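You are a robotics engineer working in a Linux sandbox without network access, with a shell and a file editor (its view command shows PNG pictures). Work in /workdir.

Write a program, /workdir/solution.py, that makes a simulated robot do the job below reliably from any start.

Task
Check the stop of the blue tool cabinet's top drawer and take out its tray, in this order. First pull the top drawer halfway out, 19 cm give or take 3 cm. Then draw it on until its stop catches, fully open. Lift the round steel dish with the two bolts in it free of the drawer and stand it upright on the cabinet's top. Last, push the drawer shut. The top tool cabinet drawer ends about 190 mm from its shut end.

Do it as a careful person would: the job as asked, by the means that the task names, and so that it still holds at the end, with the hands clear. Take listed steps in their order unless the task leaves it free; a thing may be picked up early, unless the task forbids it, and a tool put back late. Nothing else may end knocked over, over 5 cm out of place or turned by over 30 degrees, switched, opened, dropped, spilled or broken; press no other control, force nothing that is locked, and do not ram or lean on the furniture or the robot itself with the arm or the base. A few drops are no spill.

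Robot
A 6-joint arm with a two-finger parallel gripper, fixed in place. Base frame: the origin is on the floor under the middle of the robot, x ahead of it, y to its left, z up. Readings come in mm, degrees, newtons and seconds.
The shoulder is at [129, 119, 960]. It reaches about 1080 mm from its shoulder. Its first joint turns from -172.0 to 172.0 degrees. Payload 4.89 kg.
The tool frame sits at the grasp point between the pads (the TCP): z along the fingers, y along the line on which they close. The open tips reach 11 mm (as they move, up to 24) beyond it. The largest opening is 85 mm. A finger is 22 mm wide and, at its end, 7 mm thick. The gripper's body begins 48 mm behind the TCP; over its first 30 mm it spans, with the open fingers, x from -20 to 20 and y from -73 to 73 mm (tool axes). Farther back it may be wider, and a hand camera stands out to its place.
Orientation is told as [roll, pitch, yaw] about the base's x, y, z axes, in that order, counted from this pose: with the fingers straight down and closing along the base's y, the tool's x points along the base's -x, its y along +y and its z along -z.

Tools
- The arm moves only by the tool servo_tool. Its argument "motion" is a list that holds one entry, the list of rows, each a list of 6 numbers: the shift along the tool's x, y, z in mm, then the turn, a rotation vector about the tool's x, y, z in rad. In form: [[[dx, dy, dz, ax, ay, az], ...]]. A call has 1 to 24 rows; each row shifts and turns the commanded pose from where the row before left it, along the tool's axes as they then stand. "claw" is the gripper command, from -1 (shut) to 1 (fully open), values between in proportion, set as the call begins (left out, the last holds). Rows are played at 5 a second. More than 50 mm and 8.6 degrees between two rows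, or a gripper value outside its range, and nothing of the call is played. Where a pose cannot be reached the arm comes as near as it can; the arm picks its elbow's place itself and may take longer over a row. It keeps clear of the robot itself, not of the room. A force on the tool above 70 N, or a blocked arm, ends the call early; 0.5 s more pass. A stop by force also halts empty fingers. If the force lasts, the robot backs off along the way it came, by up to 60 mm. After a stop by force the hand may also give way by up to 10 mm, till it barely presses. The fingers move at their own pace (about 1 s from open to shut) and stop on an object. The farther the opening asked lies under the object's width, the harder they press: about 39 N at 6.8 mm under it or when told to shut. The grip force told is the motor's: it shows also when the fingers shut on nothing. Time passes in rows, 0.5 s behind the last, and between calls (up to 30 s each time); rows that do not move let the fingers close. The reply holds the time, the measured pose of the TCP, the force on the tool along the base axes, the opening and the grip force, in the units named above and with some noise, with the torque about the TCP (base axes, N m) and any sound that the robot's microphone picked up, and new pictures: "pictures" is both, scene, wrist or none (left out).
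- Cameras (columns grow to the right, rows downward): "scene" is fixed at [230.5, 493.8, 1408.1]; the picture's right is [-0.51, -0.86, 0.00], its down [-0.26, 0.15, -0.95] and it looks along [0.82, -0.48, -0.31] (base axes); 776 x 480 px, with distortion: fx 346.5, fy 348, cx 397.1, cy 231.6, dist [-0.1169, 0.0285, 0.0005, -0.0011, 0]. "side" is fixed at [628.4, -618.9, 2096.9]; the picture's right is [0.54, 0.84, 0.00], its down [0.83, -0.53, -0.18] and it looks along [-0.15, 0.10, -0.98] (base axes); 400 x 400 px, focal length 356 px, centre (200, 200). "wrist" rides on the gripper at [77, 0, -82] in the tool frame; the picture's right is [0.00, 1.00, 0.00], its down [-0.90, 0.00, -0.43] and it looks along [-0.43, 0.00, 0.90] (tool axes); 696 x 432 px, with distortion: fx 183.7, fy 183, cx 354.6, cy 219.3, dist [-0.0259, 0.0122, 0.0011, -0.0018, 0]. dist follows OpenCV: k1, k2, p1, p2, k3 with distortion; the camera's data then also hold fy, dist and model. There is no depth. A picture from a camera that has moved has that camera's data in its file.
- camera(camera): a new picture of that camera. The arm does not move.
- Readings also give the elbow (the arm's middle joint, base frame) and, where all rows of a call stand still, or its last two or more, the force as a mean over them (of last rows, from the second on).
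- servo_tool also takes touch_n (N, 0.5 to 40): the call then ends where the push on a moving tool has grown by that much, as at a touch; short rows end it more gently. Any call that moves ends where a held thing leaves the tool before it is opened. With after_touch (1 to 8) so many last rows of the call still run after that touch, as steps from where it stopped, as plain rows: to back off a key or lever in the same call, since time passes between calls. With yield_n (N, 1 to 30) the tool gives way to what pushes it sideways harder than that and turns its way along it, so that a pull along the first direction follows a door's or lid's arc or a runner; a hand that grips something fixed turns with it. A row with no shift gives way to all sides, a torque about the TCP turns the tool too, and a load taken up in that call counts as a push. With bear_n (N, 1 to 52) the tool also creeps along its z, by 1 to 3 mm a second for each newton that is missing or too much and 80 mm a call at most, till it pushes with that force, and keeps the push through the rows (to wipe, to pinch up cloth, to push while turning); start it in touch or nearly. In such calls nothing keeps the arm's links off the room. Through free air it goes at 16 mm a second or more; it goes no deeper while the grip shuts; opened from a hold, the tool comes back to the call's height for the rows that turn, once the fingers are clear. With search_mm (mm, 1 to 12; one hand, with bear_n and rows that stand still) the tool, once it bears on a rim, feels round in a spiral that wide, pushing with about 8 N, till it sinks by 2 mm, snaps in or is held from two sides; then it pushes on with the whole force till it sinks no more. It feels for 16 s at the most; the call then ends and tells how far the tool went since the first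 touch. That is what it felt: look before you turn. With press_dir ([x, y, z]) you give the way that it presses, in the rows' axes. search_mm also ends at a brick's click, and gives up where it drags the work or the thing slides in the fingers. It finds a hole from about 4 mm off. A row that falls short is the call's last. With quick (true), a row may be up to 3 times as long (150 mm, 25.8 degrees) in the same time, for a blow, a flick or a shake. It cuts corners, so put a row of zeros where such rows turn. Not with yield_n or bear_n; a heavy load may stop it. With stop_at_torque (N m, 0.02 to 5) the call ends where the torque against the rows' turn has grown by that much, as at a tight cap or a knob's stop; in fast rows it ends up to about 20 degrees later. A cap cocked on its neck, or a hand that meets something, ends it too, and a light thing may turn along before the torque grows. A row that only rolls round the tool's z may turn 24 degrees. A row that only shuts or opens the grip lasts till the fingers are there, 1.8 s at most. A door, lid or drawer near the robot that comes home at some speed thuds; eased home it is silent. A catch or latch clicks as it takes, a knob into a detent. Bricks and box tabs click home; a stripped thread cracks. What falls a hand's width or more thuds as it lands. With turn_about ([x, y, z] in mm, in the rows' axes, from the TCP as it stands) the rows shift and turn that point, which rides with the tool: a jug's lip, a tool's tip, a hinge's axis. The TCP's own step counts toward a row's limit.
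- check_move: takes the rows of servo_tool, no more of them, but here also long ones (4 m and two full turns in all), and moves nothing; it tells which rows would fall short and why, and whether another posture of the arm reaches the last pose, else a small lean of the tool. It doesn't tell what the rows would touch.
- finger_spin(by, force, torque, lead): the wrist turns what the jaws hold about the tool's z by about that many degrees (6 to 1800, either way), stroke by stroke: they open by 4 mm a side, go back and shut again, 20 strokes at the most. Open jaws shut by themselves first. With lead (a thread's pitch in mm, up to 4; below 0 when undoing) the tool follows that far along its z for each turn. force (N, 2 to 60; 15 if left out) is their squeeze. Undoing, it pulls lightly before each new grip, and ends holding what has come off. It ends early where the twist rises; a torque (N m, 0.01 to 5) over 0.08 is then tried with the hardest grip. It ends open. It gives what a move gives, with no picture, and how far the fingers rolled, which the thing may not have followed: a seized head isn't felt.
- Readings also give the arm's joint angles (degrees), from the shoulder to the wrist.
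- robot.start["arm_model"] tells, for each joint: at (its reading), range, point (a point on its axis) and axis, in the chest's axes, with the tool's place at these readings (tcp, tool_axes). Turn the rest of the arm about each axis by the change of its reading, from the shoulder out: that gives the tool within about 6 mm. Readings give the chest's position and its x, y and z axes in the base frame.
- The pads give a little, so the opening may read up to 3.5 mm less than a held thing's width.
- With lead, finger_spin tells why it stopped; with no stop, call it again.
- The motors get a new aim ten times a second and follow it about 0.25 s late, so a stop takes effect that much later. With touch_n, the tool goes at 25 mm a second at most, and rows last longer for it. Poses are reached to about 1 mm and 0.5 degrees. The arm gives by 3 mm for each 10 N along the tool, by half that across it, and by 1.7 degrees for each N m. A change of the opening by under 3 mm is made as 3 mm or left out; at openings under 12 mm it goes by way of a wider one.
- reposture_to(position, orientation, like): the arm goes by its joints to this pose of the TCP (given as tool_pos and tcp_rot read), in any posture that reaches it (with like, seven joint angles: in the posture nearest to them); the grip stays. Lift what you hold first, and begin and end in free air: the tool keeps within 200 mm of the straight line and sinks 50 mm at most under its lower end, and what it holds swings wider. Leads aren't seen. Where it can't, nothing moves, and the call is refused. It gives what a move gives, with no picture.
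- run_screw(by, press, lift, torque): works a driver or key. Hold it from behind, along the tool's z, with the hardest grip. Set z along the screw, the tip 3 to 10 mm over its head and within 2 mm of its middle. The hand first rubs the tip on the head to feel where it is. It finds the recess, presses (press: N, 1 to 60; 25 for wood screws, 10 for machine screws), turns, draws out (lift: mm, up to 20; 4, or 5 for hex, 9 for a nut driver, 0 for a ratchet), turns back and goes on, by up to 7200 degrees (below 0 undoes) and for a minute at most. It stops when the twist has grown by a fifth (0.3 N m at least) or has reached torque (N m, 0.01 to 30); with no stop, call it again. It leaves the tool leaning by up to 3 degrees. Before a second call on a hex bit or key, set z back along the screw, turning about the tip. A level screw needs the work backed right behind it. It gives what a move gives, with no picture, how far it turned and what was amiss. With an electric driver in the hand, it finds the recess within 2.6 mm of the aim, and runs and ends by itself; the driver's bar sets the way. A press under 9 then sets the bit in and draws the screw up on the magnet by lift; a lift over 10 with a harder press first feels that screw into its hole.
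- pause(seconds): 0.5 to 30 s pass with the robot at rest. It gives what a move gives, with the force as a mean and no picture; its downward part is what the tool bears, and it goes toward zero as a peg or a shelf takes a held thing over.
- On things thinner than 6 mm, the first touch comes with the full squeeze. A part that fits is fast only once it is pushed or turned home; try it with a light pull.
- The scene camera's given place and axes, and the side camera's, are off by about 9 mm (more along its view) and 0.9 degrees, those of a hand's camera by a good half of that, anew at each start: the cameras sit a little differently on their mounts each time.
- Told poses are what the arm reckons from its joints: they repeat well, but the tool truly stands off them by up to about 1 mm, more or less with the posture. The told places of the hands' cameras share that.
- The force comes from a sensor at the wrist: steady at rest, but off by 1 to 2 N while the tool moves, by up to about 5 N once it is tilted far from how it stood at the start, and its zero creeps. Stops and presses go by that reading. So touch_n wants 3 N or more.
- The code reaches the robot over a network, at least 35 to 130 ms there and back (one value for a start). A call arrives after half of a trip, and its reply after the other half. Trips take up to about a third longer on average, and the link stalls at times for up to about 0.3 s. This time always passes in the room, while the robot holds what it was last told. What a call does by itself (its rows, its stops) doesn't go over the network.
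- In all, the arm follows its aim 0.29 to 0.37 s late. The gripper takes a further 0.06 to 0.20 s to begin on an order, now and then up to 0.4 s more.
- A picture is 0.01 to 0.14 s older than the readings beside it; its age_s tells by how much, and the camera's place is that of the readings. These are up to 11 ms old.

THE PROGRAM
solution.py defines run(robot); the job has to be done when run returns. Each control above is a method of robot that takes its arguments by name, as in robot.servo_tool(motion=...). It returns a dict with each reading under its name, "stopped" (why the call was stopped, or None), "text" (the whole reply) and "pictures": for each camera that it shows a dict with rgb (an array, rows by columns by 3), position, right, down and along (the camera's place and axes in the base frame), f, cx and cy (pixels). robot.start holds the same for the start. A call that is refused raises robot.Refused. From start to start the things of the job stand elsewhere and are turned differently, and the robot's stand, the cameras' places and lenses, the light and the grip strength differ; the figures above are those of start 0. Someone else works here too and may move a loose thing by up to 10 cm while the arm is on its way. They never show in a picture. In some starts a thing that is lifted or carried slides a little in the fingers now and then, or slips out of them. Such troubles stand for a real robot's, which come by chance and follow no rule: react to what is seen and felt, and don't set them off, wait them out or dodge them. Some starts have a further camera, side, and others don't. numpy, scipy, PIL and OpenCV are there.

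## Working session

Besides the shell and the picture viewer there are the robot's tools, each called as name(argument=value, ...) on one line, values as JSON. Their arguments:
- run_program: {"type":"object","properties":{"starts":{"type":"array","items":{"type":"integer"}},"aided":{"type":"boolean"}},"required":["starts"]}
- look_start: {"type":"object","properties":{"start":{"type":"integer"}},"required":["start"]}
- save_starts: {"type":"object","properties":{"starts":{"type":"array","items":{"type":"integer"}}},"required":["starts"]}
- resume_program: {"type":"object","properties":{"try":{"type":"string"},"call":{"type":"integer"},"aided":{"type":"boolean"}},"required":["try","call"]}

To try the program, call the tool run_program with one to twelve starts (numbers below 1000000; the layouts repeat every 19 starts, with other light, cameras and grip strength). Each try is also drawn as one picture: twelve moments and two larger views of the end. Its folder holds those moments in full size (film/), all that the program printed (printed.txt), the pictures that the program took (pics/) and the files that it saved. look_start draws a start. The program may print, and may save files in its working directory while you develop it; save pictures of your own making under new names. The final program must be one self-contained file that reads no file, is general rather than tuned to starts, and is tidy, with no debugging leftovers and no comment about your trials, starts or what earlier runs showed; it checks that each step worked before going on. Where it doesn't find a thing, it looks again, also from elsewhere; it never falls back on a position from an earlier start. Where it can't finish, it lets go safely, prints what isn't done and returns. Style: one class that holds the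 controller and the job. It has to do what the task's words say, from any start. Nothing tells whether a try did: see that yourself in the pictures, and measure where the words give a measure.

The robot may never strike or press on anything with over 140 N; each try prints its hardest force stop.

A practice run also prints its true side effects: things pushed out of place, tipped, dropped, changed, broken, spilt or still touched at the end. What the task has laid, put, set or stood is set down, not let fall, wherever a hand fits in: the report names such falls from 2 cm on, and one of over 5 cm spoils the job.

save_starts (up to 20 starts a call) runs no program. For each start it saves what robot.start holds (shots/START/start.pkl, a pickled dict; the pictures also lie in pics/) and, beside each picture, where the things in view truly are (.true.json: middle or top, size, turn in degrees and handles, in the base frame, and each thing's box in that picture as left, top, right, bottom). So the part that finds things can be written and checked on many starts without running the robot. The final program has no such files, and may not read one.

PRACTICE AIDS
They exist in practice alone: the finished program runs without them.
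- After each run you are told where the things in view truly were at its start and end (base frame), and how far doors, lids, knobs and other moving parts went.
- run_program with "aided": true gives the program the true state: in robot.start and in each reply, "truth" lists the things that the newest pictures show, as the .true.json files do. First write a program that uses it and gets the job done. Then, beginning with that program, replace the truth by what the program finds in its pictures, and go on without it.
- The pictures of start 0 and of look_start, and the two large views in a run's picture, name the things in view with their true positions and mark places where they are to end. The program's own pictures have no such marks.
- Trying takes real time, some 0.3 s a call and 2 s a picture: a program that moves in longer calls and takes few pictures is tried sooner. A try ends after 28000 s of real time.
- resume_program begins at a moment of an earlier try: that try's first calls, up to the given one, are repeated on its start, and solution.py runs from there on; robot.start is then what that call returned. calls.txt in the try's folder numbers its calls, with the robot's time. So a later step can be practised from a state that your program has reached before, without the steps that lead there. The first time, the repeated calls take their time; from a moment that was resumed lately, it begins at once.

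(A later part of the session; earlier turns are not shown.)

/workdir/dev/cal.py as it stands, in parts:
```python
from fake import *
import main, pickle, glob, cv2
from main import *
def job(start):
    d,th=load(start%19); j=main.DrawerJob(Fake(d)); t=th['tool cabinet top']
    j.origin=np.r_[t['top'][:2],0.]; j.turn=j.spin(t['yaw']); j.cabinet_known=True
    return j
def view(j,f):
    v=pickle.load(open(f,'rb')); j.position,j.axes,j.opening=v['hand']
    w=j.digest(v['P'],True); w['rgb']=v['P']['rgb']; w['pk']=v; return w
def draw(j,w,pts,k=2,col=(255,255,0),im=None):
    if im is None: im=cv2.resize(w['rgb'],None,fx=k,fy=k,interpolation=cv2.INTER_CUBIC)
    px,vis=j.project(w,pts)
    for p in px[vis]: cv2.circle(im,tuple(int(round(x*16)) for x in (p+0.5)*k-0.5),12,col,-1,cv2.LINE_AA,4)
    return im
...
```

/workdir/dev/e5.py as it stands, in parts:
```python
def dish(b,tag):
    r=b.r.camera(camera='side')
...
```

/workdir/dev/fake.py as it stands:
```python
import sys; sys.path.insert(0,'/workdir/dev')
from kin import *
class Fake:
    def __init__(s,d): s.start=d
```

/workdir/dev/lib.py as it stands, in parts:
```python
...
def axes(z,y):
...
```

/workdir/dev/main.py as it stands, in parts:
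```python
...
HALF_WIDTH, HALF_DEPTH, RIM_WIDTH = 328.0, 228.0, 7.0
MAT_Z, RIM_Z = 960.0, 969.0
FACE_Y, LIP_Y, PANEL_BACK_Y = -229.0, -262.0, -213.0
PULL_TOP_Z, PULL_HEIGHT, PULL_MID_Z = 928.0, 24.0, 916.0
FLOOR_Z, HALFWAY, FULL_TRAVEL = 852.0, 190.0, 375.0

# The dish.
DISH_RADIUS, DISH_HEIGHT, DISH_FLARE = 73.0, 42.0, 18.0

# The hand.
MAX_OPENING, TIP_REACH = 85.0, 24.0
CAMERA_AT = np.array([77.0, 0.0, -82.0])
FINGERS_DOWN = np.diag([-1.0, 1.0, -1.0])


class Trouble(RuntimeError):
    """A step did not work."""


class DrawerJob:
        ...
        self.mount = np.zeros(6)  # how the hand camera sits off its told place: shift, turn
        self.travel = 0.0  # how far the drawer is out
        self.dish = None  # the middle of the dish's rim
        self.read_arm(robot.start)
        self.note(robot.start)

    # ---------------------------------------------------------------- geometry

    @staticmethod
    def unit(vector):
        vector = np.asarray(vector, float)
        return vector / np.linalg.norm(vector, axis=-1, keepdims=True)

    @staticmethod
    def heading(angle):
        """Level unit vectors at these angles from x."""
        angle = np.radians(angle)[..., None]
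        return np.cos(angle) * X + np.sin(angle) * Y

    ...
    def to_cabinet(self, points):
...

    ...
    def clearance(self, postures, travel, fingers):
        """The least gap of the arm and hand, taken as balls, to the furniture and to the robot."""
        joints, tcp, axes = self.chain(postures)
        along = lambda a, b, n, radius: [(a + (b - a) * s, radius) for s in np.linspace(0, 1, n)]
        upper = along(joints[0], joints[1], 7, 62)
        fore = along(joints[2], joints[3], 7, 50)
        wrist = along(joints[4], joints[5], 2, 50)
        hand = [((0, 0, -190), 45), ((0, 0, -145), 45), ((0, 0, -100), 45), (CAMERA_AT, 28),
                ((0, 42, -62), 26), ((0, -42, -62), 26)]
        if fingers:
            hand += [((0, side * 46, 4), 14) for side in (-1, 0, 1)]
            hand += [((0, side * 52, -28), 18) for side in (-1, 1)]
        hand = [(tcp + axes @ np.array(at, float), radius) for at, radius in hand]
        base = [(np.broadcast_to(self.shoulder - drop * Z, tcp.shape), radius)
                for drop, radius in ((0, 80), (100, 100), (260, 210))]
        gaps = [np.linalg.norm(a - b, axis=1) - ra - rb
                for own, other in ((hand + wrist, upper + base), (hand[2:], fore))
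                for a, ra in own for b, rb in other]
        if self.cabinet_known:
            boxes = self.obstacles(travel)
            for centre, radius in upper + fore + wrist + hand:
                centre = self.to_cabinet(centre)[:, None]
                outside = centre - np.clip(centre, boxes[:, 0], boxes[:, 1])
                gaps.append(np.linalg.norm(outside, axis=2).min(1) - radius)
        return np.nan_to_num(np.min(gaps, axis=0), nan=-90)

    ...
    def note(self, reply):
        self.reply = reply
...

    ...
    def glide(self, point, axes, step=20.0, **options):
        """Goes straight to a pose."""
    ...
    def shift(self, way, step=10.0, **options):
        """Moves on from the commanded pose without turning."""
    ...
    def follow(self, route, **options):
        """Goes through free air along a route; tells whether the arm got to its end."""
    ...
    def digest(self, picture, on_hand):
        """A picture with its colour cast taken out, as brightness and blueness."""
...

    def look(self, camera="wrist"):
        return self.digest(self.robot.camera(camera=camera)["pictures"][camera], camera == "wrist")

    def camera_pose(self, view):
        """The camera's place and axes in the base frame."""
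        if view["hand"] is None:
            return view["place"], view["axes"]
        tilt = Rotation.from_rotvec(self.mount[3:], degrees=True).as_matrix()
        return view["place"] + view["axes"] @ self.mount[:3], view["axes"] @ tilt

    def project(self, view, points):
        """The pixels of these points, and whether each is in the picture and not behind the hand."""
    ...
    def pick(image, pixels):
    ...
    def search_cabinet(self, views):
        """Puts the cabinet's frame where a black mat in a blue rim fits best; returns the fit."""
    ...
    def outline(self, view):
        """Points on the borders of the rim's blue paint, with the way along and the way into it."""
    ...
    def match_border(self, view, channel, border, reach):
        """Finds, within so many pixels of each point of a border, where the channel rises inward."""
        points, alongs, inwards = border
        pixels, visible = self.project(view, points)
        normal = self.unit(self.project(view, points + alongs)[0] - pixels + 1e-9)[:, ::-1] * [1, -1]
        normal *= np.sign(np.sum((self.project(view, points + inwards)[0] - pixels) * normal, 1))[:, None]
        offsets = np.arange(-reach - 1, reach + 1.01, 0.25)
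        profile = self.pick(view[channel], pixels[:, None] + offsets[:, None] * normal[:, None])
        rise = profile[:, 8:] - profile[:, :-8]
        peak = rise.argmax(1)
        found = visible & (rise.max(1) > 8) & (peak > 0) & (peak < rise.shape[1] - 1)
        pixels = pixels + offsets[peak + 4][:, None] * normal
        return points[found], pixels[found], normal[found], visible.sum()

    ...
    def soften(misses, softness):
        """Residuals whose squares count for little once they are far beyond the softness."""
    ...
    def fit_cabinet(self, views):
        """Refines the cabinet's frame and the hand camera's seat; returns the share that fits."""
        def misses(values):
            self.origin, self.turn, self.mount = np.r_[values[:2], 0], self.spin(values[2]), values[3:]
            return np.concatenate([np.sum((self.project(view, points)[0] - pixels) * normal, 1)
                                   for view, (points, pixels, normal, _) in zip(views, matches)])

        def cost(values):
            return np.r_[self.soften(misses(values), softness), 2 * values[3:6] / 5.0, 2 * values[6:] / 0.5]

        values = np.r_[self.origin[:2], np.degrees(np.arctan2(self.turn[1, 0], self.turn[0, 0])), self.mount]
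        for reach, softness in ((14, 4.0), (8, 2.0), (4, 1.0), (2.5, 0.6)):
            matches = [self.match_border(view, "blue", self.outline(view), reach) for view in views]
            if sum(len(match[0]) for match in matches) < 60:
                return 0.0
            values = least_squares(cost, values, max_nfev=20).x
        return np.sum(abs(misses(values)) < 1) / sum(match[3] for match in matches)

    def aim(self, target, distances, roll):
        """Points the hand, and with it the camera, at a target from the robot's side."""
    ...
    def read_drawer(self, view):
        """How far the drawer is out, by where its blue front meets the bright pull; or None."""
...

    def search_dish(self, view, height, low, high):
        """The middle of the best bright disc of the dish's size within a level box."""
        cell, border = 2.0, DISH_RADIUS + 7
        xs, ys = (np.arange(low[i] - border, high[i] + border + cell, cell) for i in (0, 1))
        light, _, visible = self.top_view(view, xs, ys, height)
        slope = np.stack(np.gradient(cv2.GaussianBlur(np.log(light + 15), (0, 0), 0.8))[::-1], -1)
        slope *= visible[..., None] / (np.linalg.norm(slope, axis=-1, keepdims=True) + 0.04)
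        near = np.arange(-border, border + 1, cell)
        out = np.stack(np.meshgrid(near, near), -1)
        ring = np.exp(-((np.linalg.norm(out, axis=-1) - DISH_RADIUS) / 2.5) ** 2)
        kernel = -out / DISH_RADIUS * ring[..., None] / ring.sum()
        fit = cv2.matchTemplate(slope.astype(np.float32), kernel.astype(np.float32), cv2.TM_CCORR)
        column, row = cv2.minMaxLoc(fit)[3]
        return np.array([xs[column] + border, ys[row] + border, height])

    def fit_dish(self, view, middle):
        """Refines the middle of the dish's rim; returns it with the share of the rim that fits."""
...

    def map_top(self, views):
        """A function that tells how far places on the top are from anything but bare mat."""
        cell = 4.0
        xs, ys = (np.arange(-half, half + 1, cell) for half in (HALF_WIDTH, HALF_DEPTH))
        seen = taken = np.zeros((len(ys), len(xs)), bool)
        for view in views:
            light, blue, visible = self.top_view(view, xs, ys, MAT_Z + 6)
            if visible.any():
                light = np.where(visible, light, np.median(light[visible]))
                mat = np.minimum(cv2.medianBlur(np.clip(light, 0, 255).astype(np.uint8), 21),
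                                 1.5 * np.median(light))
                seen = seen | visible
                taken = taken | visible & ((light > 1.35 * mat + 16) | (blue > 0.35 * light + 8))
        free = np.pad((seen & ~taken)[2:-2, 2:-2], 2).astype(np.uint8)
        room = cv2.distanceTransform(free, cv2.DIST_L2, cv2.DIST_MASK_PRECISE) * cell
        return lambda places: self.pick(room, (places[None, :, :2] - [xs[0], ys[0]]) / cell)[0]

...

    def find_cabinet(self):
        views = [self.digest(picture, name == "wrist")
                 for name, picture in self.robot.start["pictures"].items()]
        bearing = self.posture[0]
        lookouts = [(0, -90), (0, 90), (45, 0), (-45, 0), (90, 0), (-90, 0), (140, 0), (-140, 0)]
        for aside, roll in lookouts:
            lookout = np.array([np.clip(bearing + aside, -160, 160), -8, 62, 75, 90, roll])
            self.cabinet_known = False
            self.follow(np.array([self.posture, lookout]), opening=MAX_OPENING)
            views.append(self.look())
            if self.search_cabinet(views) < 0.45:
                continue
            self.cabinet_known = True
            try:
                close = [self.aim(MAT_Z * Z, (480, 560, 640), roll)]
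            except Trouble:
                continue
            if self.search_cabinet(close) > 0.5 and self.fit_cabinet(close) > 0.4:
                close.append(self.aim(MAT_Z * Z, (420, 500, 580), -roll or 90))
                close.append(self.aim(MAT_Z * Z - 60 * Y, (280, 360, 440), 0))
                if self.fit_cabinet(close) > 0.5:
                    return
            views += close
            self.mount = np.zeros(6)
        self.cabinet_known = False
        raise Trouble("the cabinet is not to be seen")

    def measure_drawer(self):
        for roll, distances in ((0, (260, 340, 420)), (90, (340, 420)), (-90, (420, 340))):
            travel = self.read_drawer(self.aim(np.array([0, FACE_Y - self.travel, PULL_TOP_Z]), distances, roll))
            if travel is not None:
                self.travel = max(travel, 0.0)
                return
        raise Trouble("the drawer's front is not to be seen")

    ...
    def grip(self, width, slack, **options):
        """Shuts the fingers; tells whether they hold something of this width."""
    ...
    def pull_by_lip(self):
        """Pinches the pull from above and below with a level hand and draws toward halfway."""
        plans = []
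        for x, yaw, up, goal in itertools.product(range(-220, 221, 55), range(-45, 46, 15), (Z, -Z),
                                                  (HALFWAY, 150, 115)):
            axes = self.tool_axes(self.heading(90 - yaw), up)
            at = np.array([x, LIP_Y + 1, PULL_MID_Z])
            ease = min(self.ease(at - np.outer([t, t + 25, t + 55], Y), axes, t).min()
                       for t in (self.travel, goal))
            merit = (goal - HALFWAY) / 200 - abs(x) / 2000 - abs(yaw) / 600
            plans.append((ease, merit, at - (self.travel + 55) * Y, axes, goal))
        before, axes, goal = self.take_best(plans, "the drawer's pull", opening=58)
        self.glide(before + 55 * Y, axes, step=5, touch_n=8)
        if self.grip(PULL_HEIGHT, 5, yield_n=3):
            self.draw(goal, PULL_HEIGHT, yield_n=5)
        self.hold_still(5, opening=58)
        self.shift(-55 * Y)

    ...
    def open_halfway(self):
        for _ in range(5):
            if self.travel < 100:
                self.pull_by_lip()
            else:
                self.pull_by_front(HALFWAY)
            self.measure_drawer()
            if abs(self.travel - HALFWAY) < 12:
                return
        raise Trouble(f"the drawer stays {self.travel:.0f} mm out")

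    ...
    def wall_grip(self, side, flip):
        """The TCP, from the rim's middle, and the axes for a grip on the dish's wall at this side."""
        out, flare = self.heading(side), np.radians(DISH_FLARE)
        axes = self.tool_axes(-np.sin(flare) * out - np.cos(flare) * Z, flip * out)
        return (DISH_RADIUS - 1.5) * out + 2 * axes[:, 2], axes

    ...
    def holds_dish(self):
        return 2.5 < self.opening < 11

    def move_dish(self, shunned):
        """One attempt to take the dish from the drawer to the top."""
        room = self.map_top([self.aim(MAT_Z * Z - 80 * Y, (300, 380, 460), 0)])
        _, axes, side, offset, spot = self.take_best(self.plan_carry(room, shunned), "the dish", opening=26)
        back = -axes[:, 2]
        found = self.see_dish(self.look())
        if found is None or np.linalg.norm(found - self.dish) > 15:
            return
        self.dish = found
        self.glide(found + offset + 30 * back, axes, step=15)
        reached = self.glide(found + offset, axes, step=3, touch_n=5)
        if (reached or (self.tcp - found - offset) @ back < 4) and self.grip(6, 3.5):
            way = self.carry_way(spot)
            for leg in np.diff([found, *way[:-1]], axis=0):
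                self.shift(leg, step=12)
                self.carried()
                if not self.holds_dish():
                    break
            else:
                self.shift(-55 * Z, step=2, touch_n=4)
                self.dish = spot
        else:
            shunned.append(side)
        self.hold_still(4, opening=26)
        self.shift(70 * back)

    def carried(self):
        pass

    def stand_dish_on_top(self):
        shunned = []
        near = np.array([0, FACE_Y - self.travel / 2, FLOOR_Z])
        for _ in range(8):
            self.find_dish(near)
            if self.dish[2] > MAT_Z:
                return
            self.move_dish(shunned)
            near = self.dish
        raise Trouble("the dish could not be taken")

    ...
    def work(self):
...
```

View /workdir/pics/z.png

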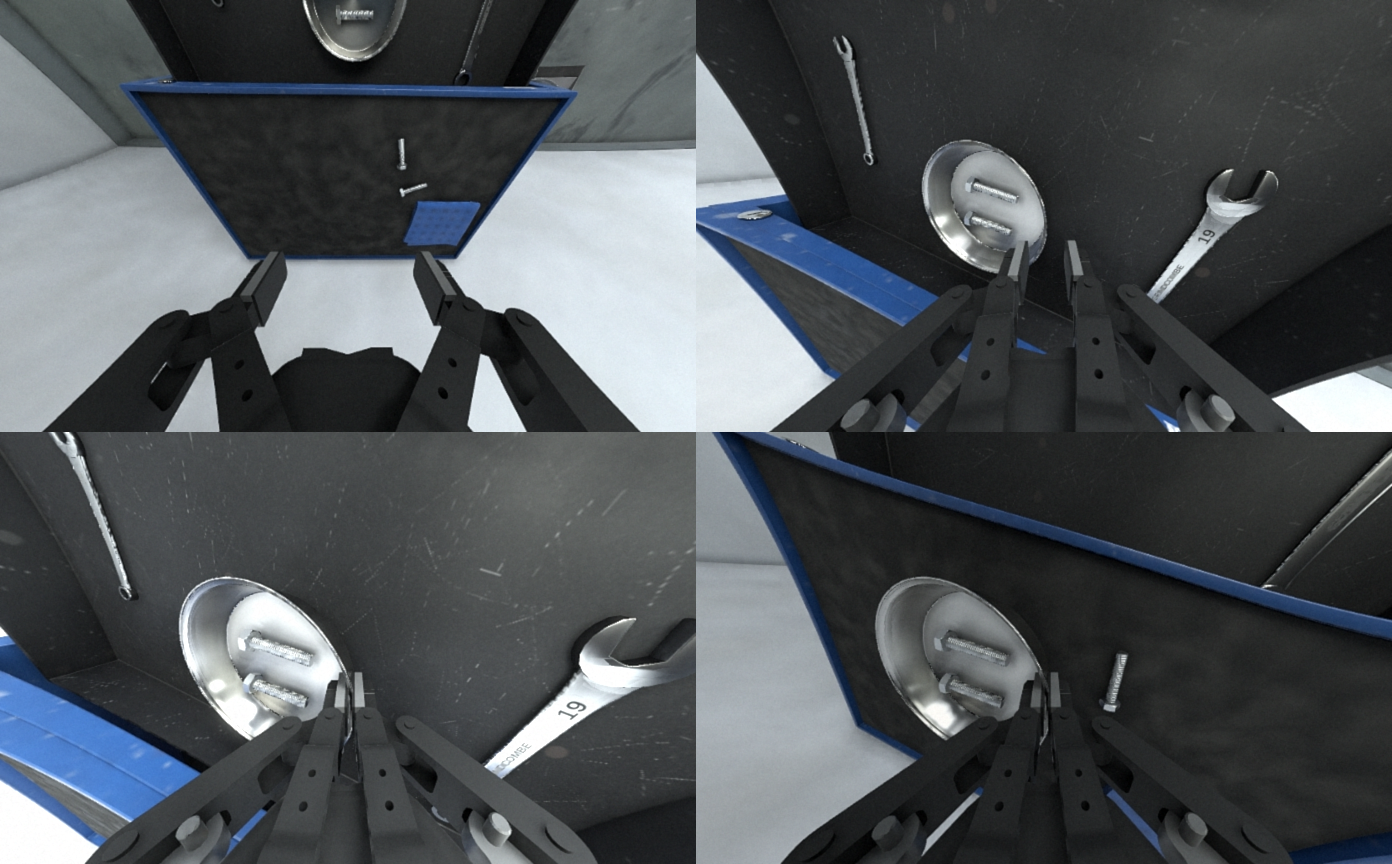

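```bash
cd /workdir/dev; export OMP_NUM_THREADS=1; sed -i 's/^HALF_WIDTH, HALF_DEPTH, RIM_WIDTH = .*/HALF_WIDTH, HALF_DEPTH, RIM_WIDTH = 340.0, 229.5, 8.7/; s/^MAT_Z, RIM_Z = .*/MAT_Z, RIM_Z = 960.0, 968.0/; s/^FACE_Y, LIP_Y, PANEL_BACK_Y = .*/FACE_Y, LIP_Y, PANEL_BACK_Y = -230.0, -264.0, -210.0/' main.py
cat > c7.py <<'E'
from cal import *
np.set_printoptions(precision=1,suppress=True,linewidth=200)
j=job(0); o,t=j.origin.copy(),j.turn.copy()
W={n:view(j,f'/workdir/runs/007_start0/v{n:02d}.pkl') for n in range(1,19)}
print(j.fit_cabinet([W[2],W[3],W[4]]),(j.origin-o)@t,j.mount)
for n in (5,6,7,16,17,18):
    tr={x['name']:x for x in W[n]['pk']['truth']}
    print(n,j.read_drawer(W[n]),tr['top tool cabinet drawer']['now'])
for n in (7,8,10,11,12,13,14,15,16):
    tr={x['name']:x for x in W[n]['pk']['truth']}['steel parts dish']; c=j.to_cabinet(np.array(tr['centre']))+21*Z
    print(n,c,tr.get('size'),j.fit_dish(W[n],c), )
    # free fit
    out=j.heading(np.arange(0,360,4.)); v=np.r_[c,73]
    for reach in (5,2.5):
        P,px,nm,cnt=j.match_border(W[n],'light',(v[:3]+v[3]*out,np.cross(Z,out),-out),reach); oo=(P-v[:3])/v[3]
        f=lambda u: np.sum((j.project(W[n],np.r_[u[:2],c[2]]+u[2]*oo)[0]-px)*nm,1)
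        u=least_squares(lambda u:j.soften(f(u),0.8),v[[0,1,3]]).x; v=np.r_[u[:2],c[2],u[2]]
    print('    ',v[:3]-c,v[3],np.mean(abs(f(u))<1.2),len(P),cnt)
E
python c7.py
```

```text
0.9852631578947368 [-1.  -1.3  0. ] [ 3.9  1.6 -3.9  0.5  0.2  0.1]
5 146.0 147.1
6 184.0 185.0
7 374.0 375.0
16 0.0 -0.0
17 0.0 -0.0
18 -1.0 -0.0
7 [   2.7 -329.7  894. ] [150.0, 146.0, 42.0] (array([   2.7, -329.7,  894. ]), 0.0)
     [0. 0. 0.] 73.0 nan 0 0
8 [   2.7 -329.7  894. ] [150.0, 146.0, 42.0] (array([   1.6, -333.2,  894. ]), np.float64(0.7857142857142857))
     [-0.9 -0.9  0. ] 75.2092987195909 0.9629629629629629 54 54
10 [   2.7 -329.7  894. ] [150.0, 146.0, 42.0] (array([   3.1, -333.2,  894. ]), np.float64(0.6774193548387096))
     [-1.7 -1.4  0. ] 75.5692235810162 0.9655172413793104 58 61
11 [  -7.9 -330.4  904. ] [150.0, 146.0, 42.0] (array([  -9.3, -333.4,  904. ]), np.float64(0.7818181818181819))
     [-0.9 -4.6  0. ] 71.5365680354992 0.9615384615384616 52 52
12 [  -7.9 -330.4  905. ] [150.0, 146.0, 42.0] (array([ -11.9, -335. ,  905. ]), np.float64(0.6363636363636364))
     [-1.4 -5.9  0. ] 70.48552856678786 0.9333333333333333 45 52
13 [  -7.9 -330.4 1035. ] [150.0, 146.0, 42.0] (array([  -9.3, -333.5, 1035. ]), np.float64(0.7636363636363637))
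     [-0.8 -4.3  0. ] 71.80778844192122 0.9807692307692307 52 52
14 [  26.3 -111.  1036. ] [150.0, 146.0, 42.0] (array([  24.8, -114.4, 1036. ]), np.float64(0.8))
     [-1.1 -4.5  0. ] 71.99860327143824 1.0 52 52
15 [  25.6 -110.3 1002. ] [150.0, 146.0, 42.0] (array([  24.7, -112.9, 1002. ]), np.float64(0.4888888888888889))
     [-0.4  0.1  0. ] 75.62878139575737 1.0 90 90
16 [  25.6 -110.3 1002. ] [150.0, 146.0, 42.0] (array([  25.3, -114.3, 1002. ]), np.float64(0.6181818181818182))
     [-0.4 -2.2  0. ] 74.38405304459476 1.0 34 34
numpy/_core/fromnumeric.py:3860: RuntimeWarning: Mean of empty slice.
  return _methods._mean(a, axis=axis, dtype=dtype,
numpy/_core/_methods.py:144: RuntimeWarning: invalid value encountered in scalar divide
  ret = ret.dtype.type(ret / rcount)
```

```bash
cd /workdir/dev; export OMP_NUM_THREADS=1; cat > c8.py <<'E'
from cal import *
np.set_printoptions(precision=1,suppress=True,linewidth=200)
j=job(0)
for n in (11,13,14):
    w=view(j,f'/workdir/runs/007_start0/v{n:02d}.pkl'); tr={x['name']:x for x in w['pk']['truth']}['steel parts dish']
    p,a,o=w['hand']; d=np.array(tr['centre'])+21*Z-p
    print(tr, d@a, np.hypot(*d[:2]), d[2], a[:,2], o)
E
python c8.py; sed -n 10,24p ../runs/007_start0/printed.txt | cut -c1-260;  sed -n 68,96p ../runs/007_start0/printed.txt | cut -c1-260
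```

```text
{'name': 'steel parts dish', 'centre': [528.0, -443.0, 883.0], 'size': [150.0, 146.0, 42.0], 'yaw': 48.0, 'tilt': 2, 'foot_top_z': [859.0, 908.0]} [ -2.8 -67.5  24.2] 71.73395290934411 -2.3999999999999773 [-0.1 -0.3 -1. ] 2.7
{'name': 'steel parts dish', 'centre': [528.0, -443.0, 1014.0], 'size': [150.0, 146.0, 42.0], 'yaw': 48.0, 'tilt': 2, 'foot_top_z': [990.0, 1039.0]} [ -2.9 -67.4  24.1] 71.55452466476177 -2.2000000000000455 [-0.1 -0.3 -1. ] 2.7
{'name': 'steel parts dish', 'centre': [658.0, -623.0, 1015.0], 'size': [150.0, 146.0, 42.0], 'yaw': 48.0, 'tilt': 2, 'foot_top_z': [991.0, 1040.0]} [ -3.2 -67.3  24.3] 71.59895250630417 -2.400000000000091 [-0.1 -0.3 -1. ] 2.7
 take_best -> [array([   1.6, -210. , 1323.7]), array([ -0.4,  50. , -86.6])] look best [(1.0, -0.25)] (0.0s)
  look v03 [('top to', 0.0, array([  -4.2, -104.1,  872. ]), '')]
   t17 n13 {} p [   0.5 -155.5 1223. ] F [ 0.4 -0.5  0.6] w 85.0 0.1 q [-55  38  34  92  86 -10] 
 take_best -> [array([   0.8, -155.8, 1223.1]), array([ -0.3,  34.2, -94. ])] look best [(1.0, -0.17)] (0.0s)
  look v04 [('top to', 0.0, array([  -4.2, -104.1,  872. ]), '')]
 fit_cabinet -> 0.6792452830188679 origin [ 755.4 -689.5    0. ] yaw -134.47 mount [7.78, -3.05, 6.98, 0.22, -0.03, -1.07] (0.2s)
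Done: find the cabinet.
   t24 n22 {} p [-221.3 -315.9  917.7] F [0.4 2.3 2.3] w 58.5 0.0 q [-27  58 102 250 123  90] 
 take_best -> [array([-220., -316.,  916.]), 150, array([25.9, 96.6,  0. ])] the drawer's pull best [(0.11, -0.14)] (0.0s)
   t26 n11 {'touch_n': 8} p [-219.7 -260.7  915.4] F [0.3 2.1 1.4] w 58.5 0.1 q [-28  61  93 244 121  90] 
   t29 n7 {'yield_n': 3} p [-219.6 -260.9  916.3] F [0.7 1.6 4.7] w 23.0 39.4 q [-28  61  93 245 121  90] 
   t33 n16 {'yield_n': 5} p [-221.1 -408.1  916.2] F [-3.8  6.4  2.8] w 23.8 38.7 q [-23  56 114 262 126  90] 
   t36 n5 {} p [-221.  -408.1  916.2] F [0.7 2.  1.5] w 58.1 0.1 q [-23  56 114 262 126  90] 
   t38 n6 {} p [-220.3 -464.7  916.4] F [0.4 1.9 1.7] w 58.1 0.0 q [-20  55 122 267 130  90] 
   t44 n25 {} p [  -0.1 -376.5 1188.5] F [0.6 0.6 0.6] w 84.6 0.1 q [-58  14  68  82  90 -13] 
   t101 n3 {} p [ -94.  -358.6  921.4] F [0.4 0.3 0.8] w 26.1 0.2 q [-42  24  97 125 108 -13] 
   t104 n11 {'touch_n': 5} p [ -85.2 -356.1  891.8] F [1.2 0.3 0.5] w 26.1 0.1 q [-43  26  99 130 107 -14] 
   t107 n7 {} p [ -84.2 -355.8  893.6] F [3.8 1.1 3.7] w 2.7 34.5 q [-43  26  99 130 108 -14] 
   t108 n2 {} p [ -85.  -356.7  906.4] F [ 0.1  0.6 -2.8] w 2.7 34.2 q [-43  25  98 128 107 -14] 
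  look v11 [('top to', 375.0, array([  -7.3, -477.2,  872. ]), ''), ('steel ', '', array([ -16.6, -335. ,  883. ]), 2)]
   t109 n1 {} p [ -84.8 -356.6  906.4] F [ 0.4  0.1 -3.3] w 2.7 34.5 q [-43  25  98 128 107 -14] 
  look v12 [('top to', 375.0, array([  -7.3, -477.2,  872. ]), ''), ('steel ', '', array([ -16.6, -335. ,  884. ]), 2)]
   t112 n11 {} p [ -84.8 -356.8 1037.2] F [ 0.9  0.7 -3.5] w 2.7 34.1 q [-43  18  88 110 107 -14] 
  look v13 [('top to', 375.0, array([  -7.3, -477.2,  872. ]), ''), ('steel ', '', array([ -16.6, -335. , 1014. ]), 2)]
   t117 n19 {} p [ -47.4 -138.1 1038.4] F [ 1.  -0.4 -3.6] w 2.7 34.1 q [-46  50  36  92 107 -18] 
  look v14 [('top to', 375.0, array([  -7.3, -477.2,  872. ]), ''), ('steel ', '', array([  20.8, -116.1, 1015. ]), 2)]
   t122 n28 {'touch_n': 4} p [ -47.6 -137.3 1003. ] F [ 0.   0.  -1.3] w 2.7 34.4 q [-46  50  41  97 108 -17] ['stopped in row 21: the force on the tool changed by as much as was asked; the commanded pose now lies on the r']
   t124 n4 {} p [ -46.7 -137.6 1002.1] F [1.1 0.1 0. ] w 26.1 0.1 q [-46  50  41  97 107 -18] 
   t126 n8 {} p [ -67.6 -143.  1068.3] F [1.  0.6 0.5] w 26.1 0.2 q [-44  50  31  87 108 -16] 
   t128 n6 {} p [  17.2 -208.  1245.9] F [-0.4 -0.1  0.4] w 85.0 0.1 q [-57  29  45  94  86 -10] 
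 take_best -> [array([  17.4, -208.9, 1246.3]), array([  1. ,  34.2, -94. ])] look best [(1.0, -0.17)] (0.0s)
  look v15 [('top to', 375.0, array([  -7.3, -477.2,  872. ]), ''), ('steel ', '', array([  20.1, -115.4,  981. ]), 0)]
 fit_dish -> (array([  18.6, -116. , 1002. ]), np.float64(0.9777777777777777))  (0.0s)
 fit_dish -> (array([-192.9, -274.8,  894. ]), np.float64(0.2876712328767123))  (0.0s)
 see_dish -> [  18.6 -116.  1002. ]  (0.1s)
Done: stand the dish on the top.
   t133 n17 {} p [ 166.8 -682.8  996.1] F [0.5 0.3 0.8] w 0.0 31.1 q [-108  -31  137  112   76  -63] 
 take_best -> [array([ 165. , -683.8,  995.3]), array([ 165. , -278.8,  935.3]), array([  0. ,  25.9, -96.6])] the drawer's pull best [(0.98, -0.06)] (0.0s)
   t136 n13 {'touch_n': 8} p [ 164.7 -684.5  935.5] F [-0.1  0.5  0.5] w 0.0 31.9 q [-108  -27  144  124   77  -64] 
   t154 n49 {'touch_n': 30} p [ 165.5 -299.8  936.1] F [ 1.4 -2.7 -0.7] w 0.0 31.3 q [-72  26  93 133  83 -26] 
   t157 n17 {'touch_n': 12} p [ 165.4 -286.   935.9] F [ 0.7 -1.   0.8] w 0.0 31.6 q [-72  28  91 132  83 -26] ['heard: click', 'stopped in row 11: the force on the tool changed by as much as was asked; the commanded pose now lies on the r']
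   t158 n3 {} p [ 165.2 -310.8  936.2] F [0.4 0.4 0. ] w 0.0 32.0 q [-72  25  95 133  83 -27] 
   t160 n4 {} p [ 165.5 -310.7  996. ] F [ 0.6  0.5 -0.2] w 0.0 30.8 q [-72  22  91 125  83 -27] 
   t162 n9 {} p [  -0.5 -236.4 1187.4] F [ 0.4 -0.2 -0.2] w 84.6 0.0 q [-55  38  32  70  90 -10] 
```

```bash
cd /workdir/dev; cp main.py main_v1.py; python - <<'E'
import re
s=open('main.py').read()
def sub(a,b,n=1):
    global s
    assert s.count(a)>=1,a
    s=s.replace(a,b) if n==0 else s.replace(a,b,n)
def cut(a,b,new):
    global s
    i=s.index(a); k=s.index(b,i); s=s[:i]+new+s[k:]
sub('''DISH_RADIUS, DISH_HEIGHT, DISH_FLARE = 73.0, 42.0, 18.0''','''DISH_RADIUS, WALL_RADIUS, DISH_HEIGHT, DISH_FLARE = 75.0, 72.0, 42.0, 18.0''')
sub('''# The hand.
''','''# The hand, and balls round the robot's own camera mast (base frame).
''')
sub('''FINGERS_DOWN = np.diag([-1.0, 1.0, -1.0])


class Trouble(RuntimeError):
    """A step did not work."""
''','''FINGERS_DOWN = np.diag([-1.0, 1.0, -1.0])
MAST = [((-78, -160, z), 42) for z in range(950, 1500, 60)] + [((x, -160, 1545), 70) for x in (-70, -15)]
''')
sub('Trouble','RuntimeError',0)
sub('''        gaps = [np.linalg.norm(a - b, axis=1) - ra - rb
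                for own, other in ((hand + wrist, upper + base), (hand[2:], fore))
                for a, ra in own for b, rb in other]
''','''        pairs = ((hand + wrist, upper + base), (hand[2:], fore), (upper + fore + wrist + hand, MAST))
        gaps = [np.linalg.norm(a - b, axis=1) - ra - rb
                for own, other in pairs for a, ra in own for b, rb in other]
''')
cut('    def look(self','    def camera_pose','''    def look(self):
        self.note(self.robot.camera(camera="wrist"))
        return self.digest(self.reply["pictures"]["wrist"], True)

''')
sub('''        return points[found], pixels[found], normal[found], visible.sum()''','''        return found, pixels[found], normal[found], visible.sum()''')
sub('''            return np.concatenate([np.sum((self.project(view, points)[0] - pixels) * normal, 1)
                                   for view, (points, pixels, normal, _) in zip(views, matches)])''','''            return np.concatenate([self.border_misses(view, border[0], match)
                                   for view, border, match in zip(views, borders, matches)])''')
sub('''            matches = [self.match_border(view, "blue", self.outline(view), reach) for view in views]
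            if sum(len(match[0]) for match in matches) < 60:''','''            borders = [self.outline(view) for view in views]
            matches = [self.match_border(view, "blue", border, reach) for view, border in zip(views, borders)]
            if sum(match[0].sum() for match in matches) < 60:''')
sub('''    @staticmethod
    def soften(''','''    def border_misses(self, view, points, match):
        """By how many pixels these points of a border lie off where it was found."""
        found, pixels, normal, _ = match
        return np.sum((self.project(view, points[found])[0] - pixels) * normal, 1)

    @staticmethod
    def soften(''')
cut('    def search_dish','    def map_top','''    def spokes(self, poses, count):
        """Unit vectors round the rim of the dish in poses: the rim's middle, tilt about x and y."""
        poses = np.atleast_2d(poses)
        tilts = Rotation.from_rotvec(poses[:, 3:] @ [X, Y], degrees=True).as_matrix()
        return self.heading(np.arange(count) * 360 / count) @ tilts.transpose(0, 2, 1)

    def search_dish(self, view, poses):
        """That of these poses in which the dish's rim is brightest against what lies round it."""
        spokes = self.spokes(poses, 36)
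        (inside, seen), (outside, also) = (self.project(view, poses[:, None, :3] + radius * spokes)
                                           for radius in (DISH_RADIUS - 3, DISH_RADIUS + 4))
        light = np.log(view["light"] + 20)
        contrast = np.clip(self.pick(light, inside) - self.pick(light, outside), -0.6, 0.6)
        return poses[np.argmax(np.sum(contrast * (seen & also), 1))]

    def fit_dish(self, view, pose, play):
        """Refines the dish's pose, given the play in its values; adds the share of the rim that fits."""
        def misses(values):
            return self.border_misses(view, values[:3] + DISH_RADIUS * self.spokes(values, 90)[0], match)

        def cost(values):
            return np.r_[self.soften(misses(values), softness), (values - first) / play]

        first = pose
        for reach, softness in ((6, 2.0), (2.5, 0.8)):
            out = self.spokes(pose, 90)[0]
            match = self.match_border(view, "light", (pose[:3] + DISH_RADIUS * out, np.cross(Z, out), -out), reach)
            if match[0].sum() < 25:
                return pose, 0.0
            pose = least_squares(cost, pose).x
        return pose, np.sum(abs(misses(pose)) < 1.2) / max(match[3], 45)

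    def see_dish(self, view):
        """The middle of the rim of the dish that stands in the drawer or on the top; or None."""
        edge = DISH_RADIUS - 10
        places = [(MAT_Z, HALF_WIDTH - edge, edge - HALF_DEPTH, HALF_DEPTH - edge)]
        if self.travel > HALFWAY:
            places.append((FLOOR_Z, INNER_HALF_WIDTH - edge, PANEL_BACK_Y - self.travel + edge, FACE_Y))
        found = []
        for floor, half, front, back in places:
            poses = np.array([[x, y, floor + DISH_HEIGHT, 0, 0]
                              for x in np.arange(-half, half, 4) for y in np.arange(front, back, 4)])
            found.append(self.fit_dish(view, self.search_dish(view, poses), (20, 20, 0.3, 0.2, 0.2)))
        pose, share = max(found, key=lambda fit: fit[1])
        return pose[:3] if share > 0.65 else None

    def see_held_dish(self, view, outward):
        """The pose of the dish whose wall the fingers hold on this side of it; or None."""
        poses = []
        for slide, sag, swing in itertools.product(range(-4, 23, 3), range(-4, 41, 2), range(-28, 29, 4)):
            tilt = swing * outward - sag * np.cross(Z, outward)
            middle = Rotation.from_rotvec(tilt, degrees=True).apply(-WALL_RADIUS * outward)
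            poses.append(np.r_[self.tcp + (slide - GRIP_DEPTH) * (self.axes[:, 2] @ self.turn) + middle, tilt[:2]])
        pose, share = self.fit_dish(view, self.search_dish(view, np.array(poses)), (3, 3, 3, 3, 3))
        return pose if share > 0.65 else None

''')
sub('''FLOOR_Z, HALFWAY, FULL_TRAVEL = 852.0, 190.0, 375.0''','''FLOOR_Z, INNER_HALF_WIDTH = 852.0, 292.0
HALFWAY, FULL_TRAVEL = 190.0, 375.0''')
sub('''# The dish.
''','''# The dish, and how far under its rim the TCP holds its wall.
''')
sub('''DISH_FLARE = 75.0, 72.0, 42.0, 18.0
''','''DISH_FLARE = 75.0, 72.0, 42.0, 18.0
GRIP_DEPTH = 2.0
''')
cut('    def find_cabinet','    def measure_drawer','''    def find_cabinet(self):
        views = [self.digest(picture, name == "wrist")
                 for name, picture in self.robot.start["pictures"].items()]
        first = self.posture[0]
        for aside in (0, 45, -45, 90, -90, 135, -135):
            lookout = np.array([np.clip(first + aside, -65, 165), 0, 62, 85, 90, 0])
            self.follow(np.array([self.posture, lookout]), opening=MAX_OPENING)
            views.append(self.look())
            if self.search_cabinet(views) < 0.45:
                continue
            self.cabinet_known = True
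            close = [self.aim(MAT_Z * Z, (480, 560, 640), -90)]
            if self.search_cabinet(close) > 0.5 and self.fit_cabinet(close) > 0.6:
                close.append(self.aim(MAT_Z * Z - 60 * Y, (280, 360, 440), 0))
                close.append(self.aim(MAT_Z * Z, (420, 500, 580), 90))
                if self.fit_cabinet(close) > 0.75:
                    return
            views += close
            self.cabinet_known, self.mount = False, np.zeros(6)
        raise RuntimeError("the cabinet is not to be seen")

''')
sub("(HALFWAY, 150, 115)","(HALFWAY, 140, 95)")
sub("np.outer([t, t + 25, t + 55], Y)","np.outer([t, t + 45], Y)")
sub("at - (self.travel + 55) * Y","at - (self.travel + 45) * Y")
sub("self.glide(before + 55 * Y","self.glide(before + 45 * Y")
sub("self.shift(-55 * Y)","self.shift(-45 * Y)")
sub('''        for _ in range(5):
            if self.travel < 100:''','''        self.measure_drawer()
        for _ in range(5):
            if self.travel < 80:''')
sub("return (DISH_RADIUS - 1.5) * out + 2 * axes[:, 2], axes","return WALL_RADIUS * out + GRIP_DEPTH * axes[:, 2], axes")
sub("return 2.5 < self.opening < 11","return 1.2 < self.opening < 11")
sub("self.grip(6, 3.5)","self.grip(5, 3.8)")
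sub('''                self.shift(leg, step=12)
                self.carried()
''','''                self.shift(leg, step=12)
                self.see_held_dish(self.look(), self.heading(side))
''')
sub('''                self.dish = spot
''','''                self.see_held_dish(self.look(), self.heading(side))
                self.dish = spot
''')
cut('    def carried','    def stand_dish_on_top','')
open('main.py','w').write(s)
E
cat > devtail.py <<'E'


# ---- development logging only
import pickle, time, builtins
np.set_printoptions(precision=1,suppress=True,linewidth=220)
_log=open('log.txt','w')
def log(*a): builtins.print(*a,file=_log,flush=True)
def print(*a):
    log(*a)
    if not str(a[0]).startswith('Done'): builtins.print(*a)
class Dev(DrawerJob):
    n=0
    def play(self, rows, opening=None, **o):
        ok=super().play(rows, opening, **o); r=self.reply
        ex=[l for l in r['text'].split('\n') if not l.startswith(('clock','tool_pos','elbow','chest','joint','tcp_rot','ft_','wrist_t','grip_w','finger_f','truth','mean'))]
        log(f"   t{r['clock']:.0f} n{len(rows)} {o or ''} p",self.tcp,'F',self.turn.T@r['ft_force'],'w',self.opening,r['finger_force'],'q',self.posture.round().astype(int),[e[:110] for e in ex] or '')
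        return ok
    def look(self):
        v=super().look(); r=self.reply; P=r['pictures']['wrist']; Dev.n+=1
        pickle.dump(dict(P=dict(P),hand=(self.position,self.axes,self.opening),origin=self.origin,turn=self.turn,mount=self.mount,travel=self.travel,dish=self.dish,truth=r.get('truth')),open(f'v{Dev.n:02d}.pkl','wb'))
        tr=[(t['name'][:6],t.get('now',''),self.to_cabinet(np.array(t['centre'])),t.get('tilt','')) for t in r.get('truth') or [] if t['name'] in('steel parts dish','top tool cabinet drawer')]
        log(f'  look v{Dev.n:02d} w {self.opening}',' '.join(f'{a} {b} {c if a!="top to" else ""} {d}' for a,b,c,d in tr))
        return v
def _wrap(name):
    f=getattr(DrawerJob,name)
    def g(self,*a,**k):
        t=time.process_time(); r=f(self,*a,**k)
        extra=''
        if name in('search_cabinet','fit_cabinet'): extra=f'origin {self.origin} yaw {np.degrees(np.arctan2(self.turn[1,0],self.turn[0,0])):.2f} mount {self.mount.round(2).tolist()}'
        if name=='take_best':
            extra=f'{a[1]} best {sorted([(round(float(p[0]),2),round(float(p[1]),2)) for p in a[0]],key=lambda p:-p[0]-p[1])[:1]}'; r2=' '.join(str(x) for x in [x for x in r if np.ndim(x)<2]+[r[1][:,2]*100])
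            if a[1]=='look': return r
        elif name=='fit_dish': r2=f'{r[0]} {r[1]:.2f}'
        else: r2=r
        log(f' {name} ->',r2,extra,f'({time.process_time()-t:.1f}s)')
        return r
    setattr(Dev,name,g)
for _n in ('search_cabinet','fit_cabinet','read_drawer','fit_dish','take_best'): _wrap(_n)
def run(robot):
    Dev(robot).work()
E
cat > c9.py <<'E'
from cal import *
import time
np.set_printoptions(precision=1,suppress=True,linewidth=200)
j=job(0); print(j.limits)
W={n:view(j,f'/workdir/runs/007_start0/v{n:02d}.pkl') for n in range(1,19)}
print(j.fit_cabinet([W[2],W[3],W[4]])); j.travel=375
f=j.fit_dish
def g(*a):
    r=f(*a); print('     ',a[1],r); return r
j.fit_dish=g
for n in (7,8,10,11,12,13,14,15,16):
    tr={x['name']:x for x in W[n]['pk']['truth']}['steel parts dish']; c=j.to_cabinet(np.array(tr['centre']))+21*Z
    j.position,j.axes,j.opening=W[n]['hand']; t=time.time()
    if 11<=n<=14:
        o=-(j.axes[:,2]@j.turn)*[1,1,0]; r=j.see_held_dish(W[n],j.unit(o))
    else: r=j.see_dish(W[n])
    print(n,c,r,round(time.time()-t,2))
E
OMP_NUM_THREADS=1 python c9.py
```

```text
[[-170.  170.]
 [ -95.  112.]
 [   2.  164.]
 [ -66.  273.]
 [-170.  170.]
 [-175.  175.]]
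0.9852631578947368
      [-275.  -164.5 1002.     0.     0. ] (array([-275. , -164.5, 1002. ,    0. ,    0. ]), 0.0)
      [-191. -496.  894.    0.    0.] (array([-191., -496.,  894.,    0.,    0.]), 0.0)
7 [   2.7 -329.7  894. ] None 0.41
      [-275.  -164.5 1002.     0.     0. ] (array([-275. , -164.5, 1002. ,    0. ,    0. ]), 0.0)
      [   1. -332.  894.    0.    0.] (array([   1.8, -330.7,  894. ,    0. ,   -0. ]), np.float64(0.9636363636363636))
8 [   2.7 -329.7  894. ] [   1.8 -330.7  894. ] 0.34
      [ 213.  -164.5 1002.     0.     0. ] (array([ 213. , -164.5, 1002. ,    0. ,    0. ]), 0.0)
      [   1. -332.  894.    0.    0.] (array([   1.1, -331.7,  894.2,    0.1,   -0.2]), np.float64(0.9344262295081968))
10 [   2.7 -329.7  894. ] [   1.1 -331.7  894.2] 0.27
      [  -5.1 -332.5  900.7   -0.     0. ] (array([  -8.2, -331.3,  902.9,   -0.4,    1.1]), np.float64(1.0))
11 [  -7.9 -330.4  904. ] [  -8.2 -331.3  902.9   -0.4    1.1] 0.15
      [  -4.9 -332.4  900.7   -0.     0. ] (array([  -8.1, -331.2,  902.9,   -0.4,    1. ]), np.float64(1.0))
12 [  -7.9 -330.4  905. ] [  -8.1 -331.2  902.9   -0.4    1. ] 0.16
      [  -4.8 -332.6 1031.5   -0.     0. ] (array([  -7.8, -331.2, 1033.7,   -0.3,    1. ]), np.float64(1.0))
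13 [  -7.9 -330.4 1035. ] [  -7.8 -331.2 1033.7   -0.3    1. ] 0.16
      [  29.1 -112.3 1032.7   -0.     0. ] (array([  26.6, -112.1, 1034.7,    0.1,    1.2]), np.float64(1.0))
14 [  26.3 -111.  1036. ] [  26.6 -112.1 1034.7    0.1    1.2] 0.16
      [  25.  -108.5 1002.     0.     0. ] (array([  25.2, -110.7, 1002.2,    0.2,   -0. ]), np.float64(0.9888888888888889))
      [-195. -276.  894.    0.    0.] (array([-196.5, -275. ,  894. ,    0. ,    0. ]), np.float64(0.29333333333333333))
15 [  25.6 -110.3 1002. ] [  25.2 -110.7 1002.2] 0.29
      [  25.  -112.5 1002.     0.     0. ] (array([  25.4, -111.8, 1002. ,    0. ,   -0. ]), np.float64(0.7555555555555555))
      [  53. -272.  894.    0.    0.] (array([  51.8, -269.4,  894. ,   -0. ,   -0. ]), 0.0)
16 [  25.6 -110.3 1002. ] [  25.4 -111.8 1002. ] 0.3
```

```bash
cd /workdir/dev; cat main.py devtail.py > ../solution.py
```

```text
(no output)
```

run_program(starts=[1,4,6,7,13], aided=true)

```text
start 1: the program crashed; ended at 4 s after 2 calls; force stops 0; side effects: none; picture: runs/009_start1/film.png
truly, at the start (base frame, mm): top tool cabinet drawer middle [163.0, 897.0, 872.0], slid to 0.0 (shut 0.0, open 375.0); tool cabinet top top [93.0, 967.0, 960.0], turned 45.0 degrees
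truly, at the end (base frame, mm): top tool cabinet drawer middle [163.0, 897.0, 872.0], slid to 0.0 (shut 0.0, open 375.0); tool cabinet top top [93.0, 967.0, 960.0], turned 45.0 degrees
truly, parts that move: top tool cabinet drawer slides from 0 (shut) to 375 (open) mm: 0 at the start, 0 to 0 on the way, 0 at the end
Traceback (most recent call last):
  File "solution.py", line 827, in run
    Dev(robot).work()
    ~~~~~~~~~~~~~~~^^
  File "solution.py", line 779, in work
    step()
    ~~~~^^
  File "solution.py", line 546, in find_cabinet
    views.append(self.look())
                 ~~~~~~~~~^^
  File "solution.py", line 806, in look
    v=super().look(); r=self.reply; P=r['pictures']['wrist']; Dev.n+=1
  File "solution.py", line 293, in look
    self.note(self.robot.camera(camera="wrist"))
    ~~~~~~~~~^^^^^^^^^^^^^^^^^^^^^^^^^^^^^^^^^^^
  File "solution.py", line 207, in note
    self.position = np.array(reply["tool_pos"])
                             ~~~~~^^^^^^^^^^^^
KeyError: 'tool_pos'

start 4: the program crashed; ended at 3 s after 2 calls; force stops 0; side effects: none; picture: runs/009_start4/film.png
truly, at the start (base frame, mm): top tool cabinet drawer middle [1004.0, -199.0, 872.0], slid to 0.0 (shut 0.0, open 375.0); tool cabinet top top [1073.0, -129.0, 960.0], turned -45.0 degrees
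truly, at the end (base frame, mm): top tool cabinet drawer middle [1004.0, -199.0, 872.0], slid to 0.0 (shut 0.0, open 375.0); tool cabinet top top [1073.0, -129.0, 960.0], turned -45.0 degrees
truly, parts that move: top tool cabinet drawer slides from 0 (shut) to 375 (open) mm: 0 at the start, 0 to 0 on the way, 0 at the end
Traceback (most recent call last):
  File "solution.py", line 827, in run
    Dev(robot).work()
    ~~~~~~~~~~~~~~~^^
  File "solution.py", line 779, in work
    step()
    ~~~~^^
  File "solution.py", line 546, in find_cabinet
    views.append(self.look())
                 ~~~~~~~~~^^
  File "solution.py", line 806, in look
    v=super().look(); r=self.reply; P=r['pictures']['wrist']; Dev.n+=1
  File "solution.py", line 293, in look
    self.note(self.robot.camera(camera="wrist"))
    ~~~~~~~~~^^^^^^^^^^^^^^^^^^^^^^^^^^^^^^^^^^^
  File "solution.py", line 207, in note
    self.position = np.array(reply["tool_pos"])
                             ~~~~~^^^^^^^^^^^^
KeyError: 'tool_pos'

start 6: the program crashed; ended at 3 s after 2 calls; force stops 0; side effects: none; picture: runs/009_start6/film.png
truly, at the start (base frame, mm): top tool cabinet drawer middle [250.0, -919.0, 872.0], slid to 0.0 (shut 0.0, open 375.0); tool cabinet top top [250.0, -1018.0, 960.0], turned 180.0 degrees
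truly, at the end (base frame, mm): top tool cabinet drawer middle [250.0, -919.0, 872.0], slid to 0.0 (shut 0.0, open 375.0); tool cabinet top top [250.0, -1018.0, 960.0], turned 180.0 degrees
truly, parts that move: top tool cabinet drawer slides from 0 (shut) to 375 (open) mm: 0 at the start, 0 to 0 on the way, 0 at the end
Traceback (most recent call last):
  File "solution.py", line 827, in run
    Dev(robot).work()
    ~~~~~~~~~~~~~~~^^
  File "solution.py", line 779, in work
    step()
    ~~~~^^
  File "solution.py", line 546, in find_cabinet
    views.append(self.look())
                 ~~~~~~~~~^^
  File "solution.py", line 806, in look
    v=super().look(); r=self.reply; P=r['pictures']['wrist']; Dev.n+=1
  File "solution.py", line 293, in look
    self.note(self.robot.camera(camera="wrist"))
    ~~~~~~~~~^^^^^^^^^^^^^^^^^^^^^^^^^^^^^^^^^^^
  File "solution.py", line 207, in note
    self.position = np.array(reply["tool_pos"])
                             ~~~~~^^^^^^^^^^^^
KeyError: 'tool_pos'

start 7: the program crashed; ended at 2 s after 2 calls; force stops 0; side effects: none; picture: runs/009_start7/film.png
truly, at the start (base frame, mm): top tool cabinet drawer middle [850.0, 519.0, 872.0], slid to 0.0 (shut 0.0, open 375.0); tool cabinet top top [850.0, 618.0, 960.0], turned 0.0 degrees
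truly, at the end (base frame, mm): top tool cabinet drawer middle [850.0, 519.0, 872.0], slid to 0.0 (shut 0.0, open 375.0); tool cabinet top top [850.0, 618.0, 960.0], turned 0.0 degrees
truly, parts that move: top tool cabinet drawer slides from 0 (shut) to 375 (open) mm: 0 at the start, 0 to 0 on the way, 0 at the end
Traceback (most recent call last):
  File "solution.py", line 827, in run
    Dev(robot).work()
    ~~~~~~~~~~~~~~~^^
  File "solution.py", line 779, in work
    step()
    ~~~~^^
  File "solution.py", line 546, in find_cabinet
    views.append(self.look())
                 ~~~~~~~~~^^
  File "solution.py", line 806, in look
    v=super().look(); r=self.reply; P=r['pictures']['wrist']; Dev.n+=1
  File "solution.py", line 293, in look
    self.note(self.robot.camera(camera="wrist"))
    ~~~~~~~~~^^^^^^^^^^^^^^^^^^^^^^^^^^^^^^^^^^^
  File "solution.py", line 207, in note
    self.position = np.array(reply["tool_pos"])
                             ~~~~~^^^^^^^^^^^^
KeyError: 'tool_pos'

start 13: the program crashed; ended at 2 s after 2 calls; force stops 0; side effects: none; picture: runs/009_start13/film.png
truly, at the start (base frame, mm): top tool cabinet drawer middle [600.0, -569.0, 872.0], slid to 0.0 (shut 0.0, open 375.0); tool cabinet top top [600.0, -668.0, 960.0], turned 180.0 degrees; bolt middle [690.0, -540.0, 969.0], turned 101.0 degrees
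truly, at the end (base frame, mm): top tool cabinet drawer middle [600.0, -569.0, 872.0], slid to 0.0 (shut 0.0, open 375.0); tool cabinet top top [600.0, -668.0, 960.0], turned 180.0 degrees
truly, parts that move: top tool cabinet drawer slides from 0 (shut) to 375 (open) mm: 0 at the start, 0 to 0 on the way, 0 at the end
Traceback (most recent call last):
  File "solution.py", line 827, in run
    Dev(robot).work()
    ~~~~~~~~~~~~~~~^^
  File "solution.py", line 779, in work
    step()
    ~~~~^^
  File "solution.py", line 546, in find_cabinet
    views.append(self.look())
                 ~~~~~~~~~^^
  File "solution.py", line 806, in look
    v=super().look(); r=self.reply; P=r['pictures']['wrist']; Dev.n+=1
  File "solution.py", line 293, in look
    self.note(self.robot.camera(camera="wrist"))
    ~~~~~~~~~^^^^^^^^^^^^^^^^^^^^^^^^^^^^^^^^^^^
  File "solution.py", line 207, in note
    self.position = np.array(reply["tool_pos"])
                             ~~~~~^^^^^^^^^^^^
KeyError: 'tool_pos'
```

```bash
cd /workdir/dev; python - <<'E'
s=open('main.py').read()
s=s.replace('''        self.note(self.robot.camera(camera="wrist"))
        return self.digest(self.reply["pictures"]["wrist"], True)
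''','''        return self.digest(self.robot.camera(camera="wrist")["pictures"]["wrist"], True)
''')
open('main.py','w').write(s)
s=open('devtail.py').read()
s=s.replace('''v=super().look(); r=self.reply; P=r['pictures']['wrist']; Dev.n+=1''','''r=self.robot.camera(camera='wrist'); P=r['pictures']['wrist']; Dev.n+=1; v=self.digest(P,True)''')
open('devtail.py','w').write(s)
E
cat main.py devtail.py > ../solution.py
```

```text
(no output)
```

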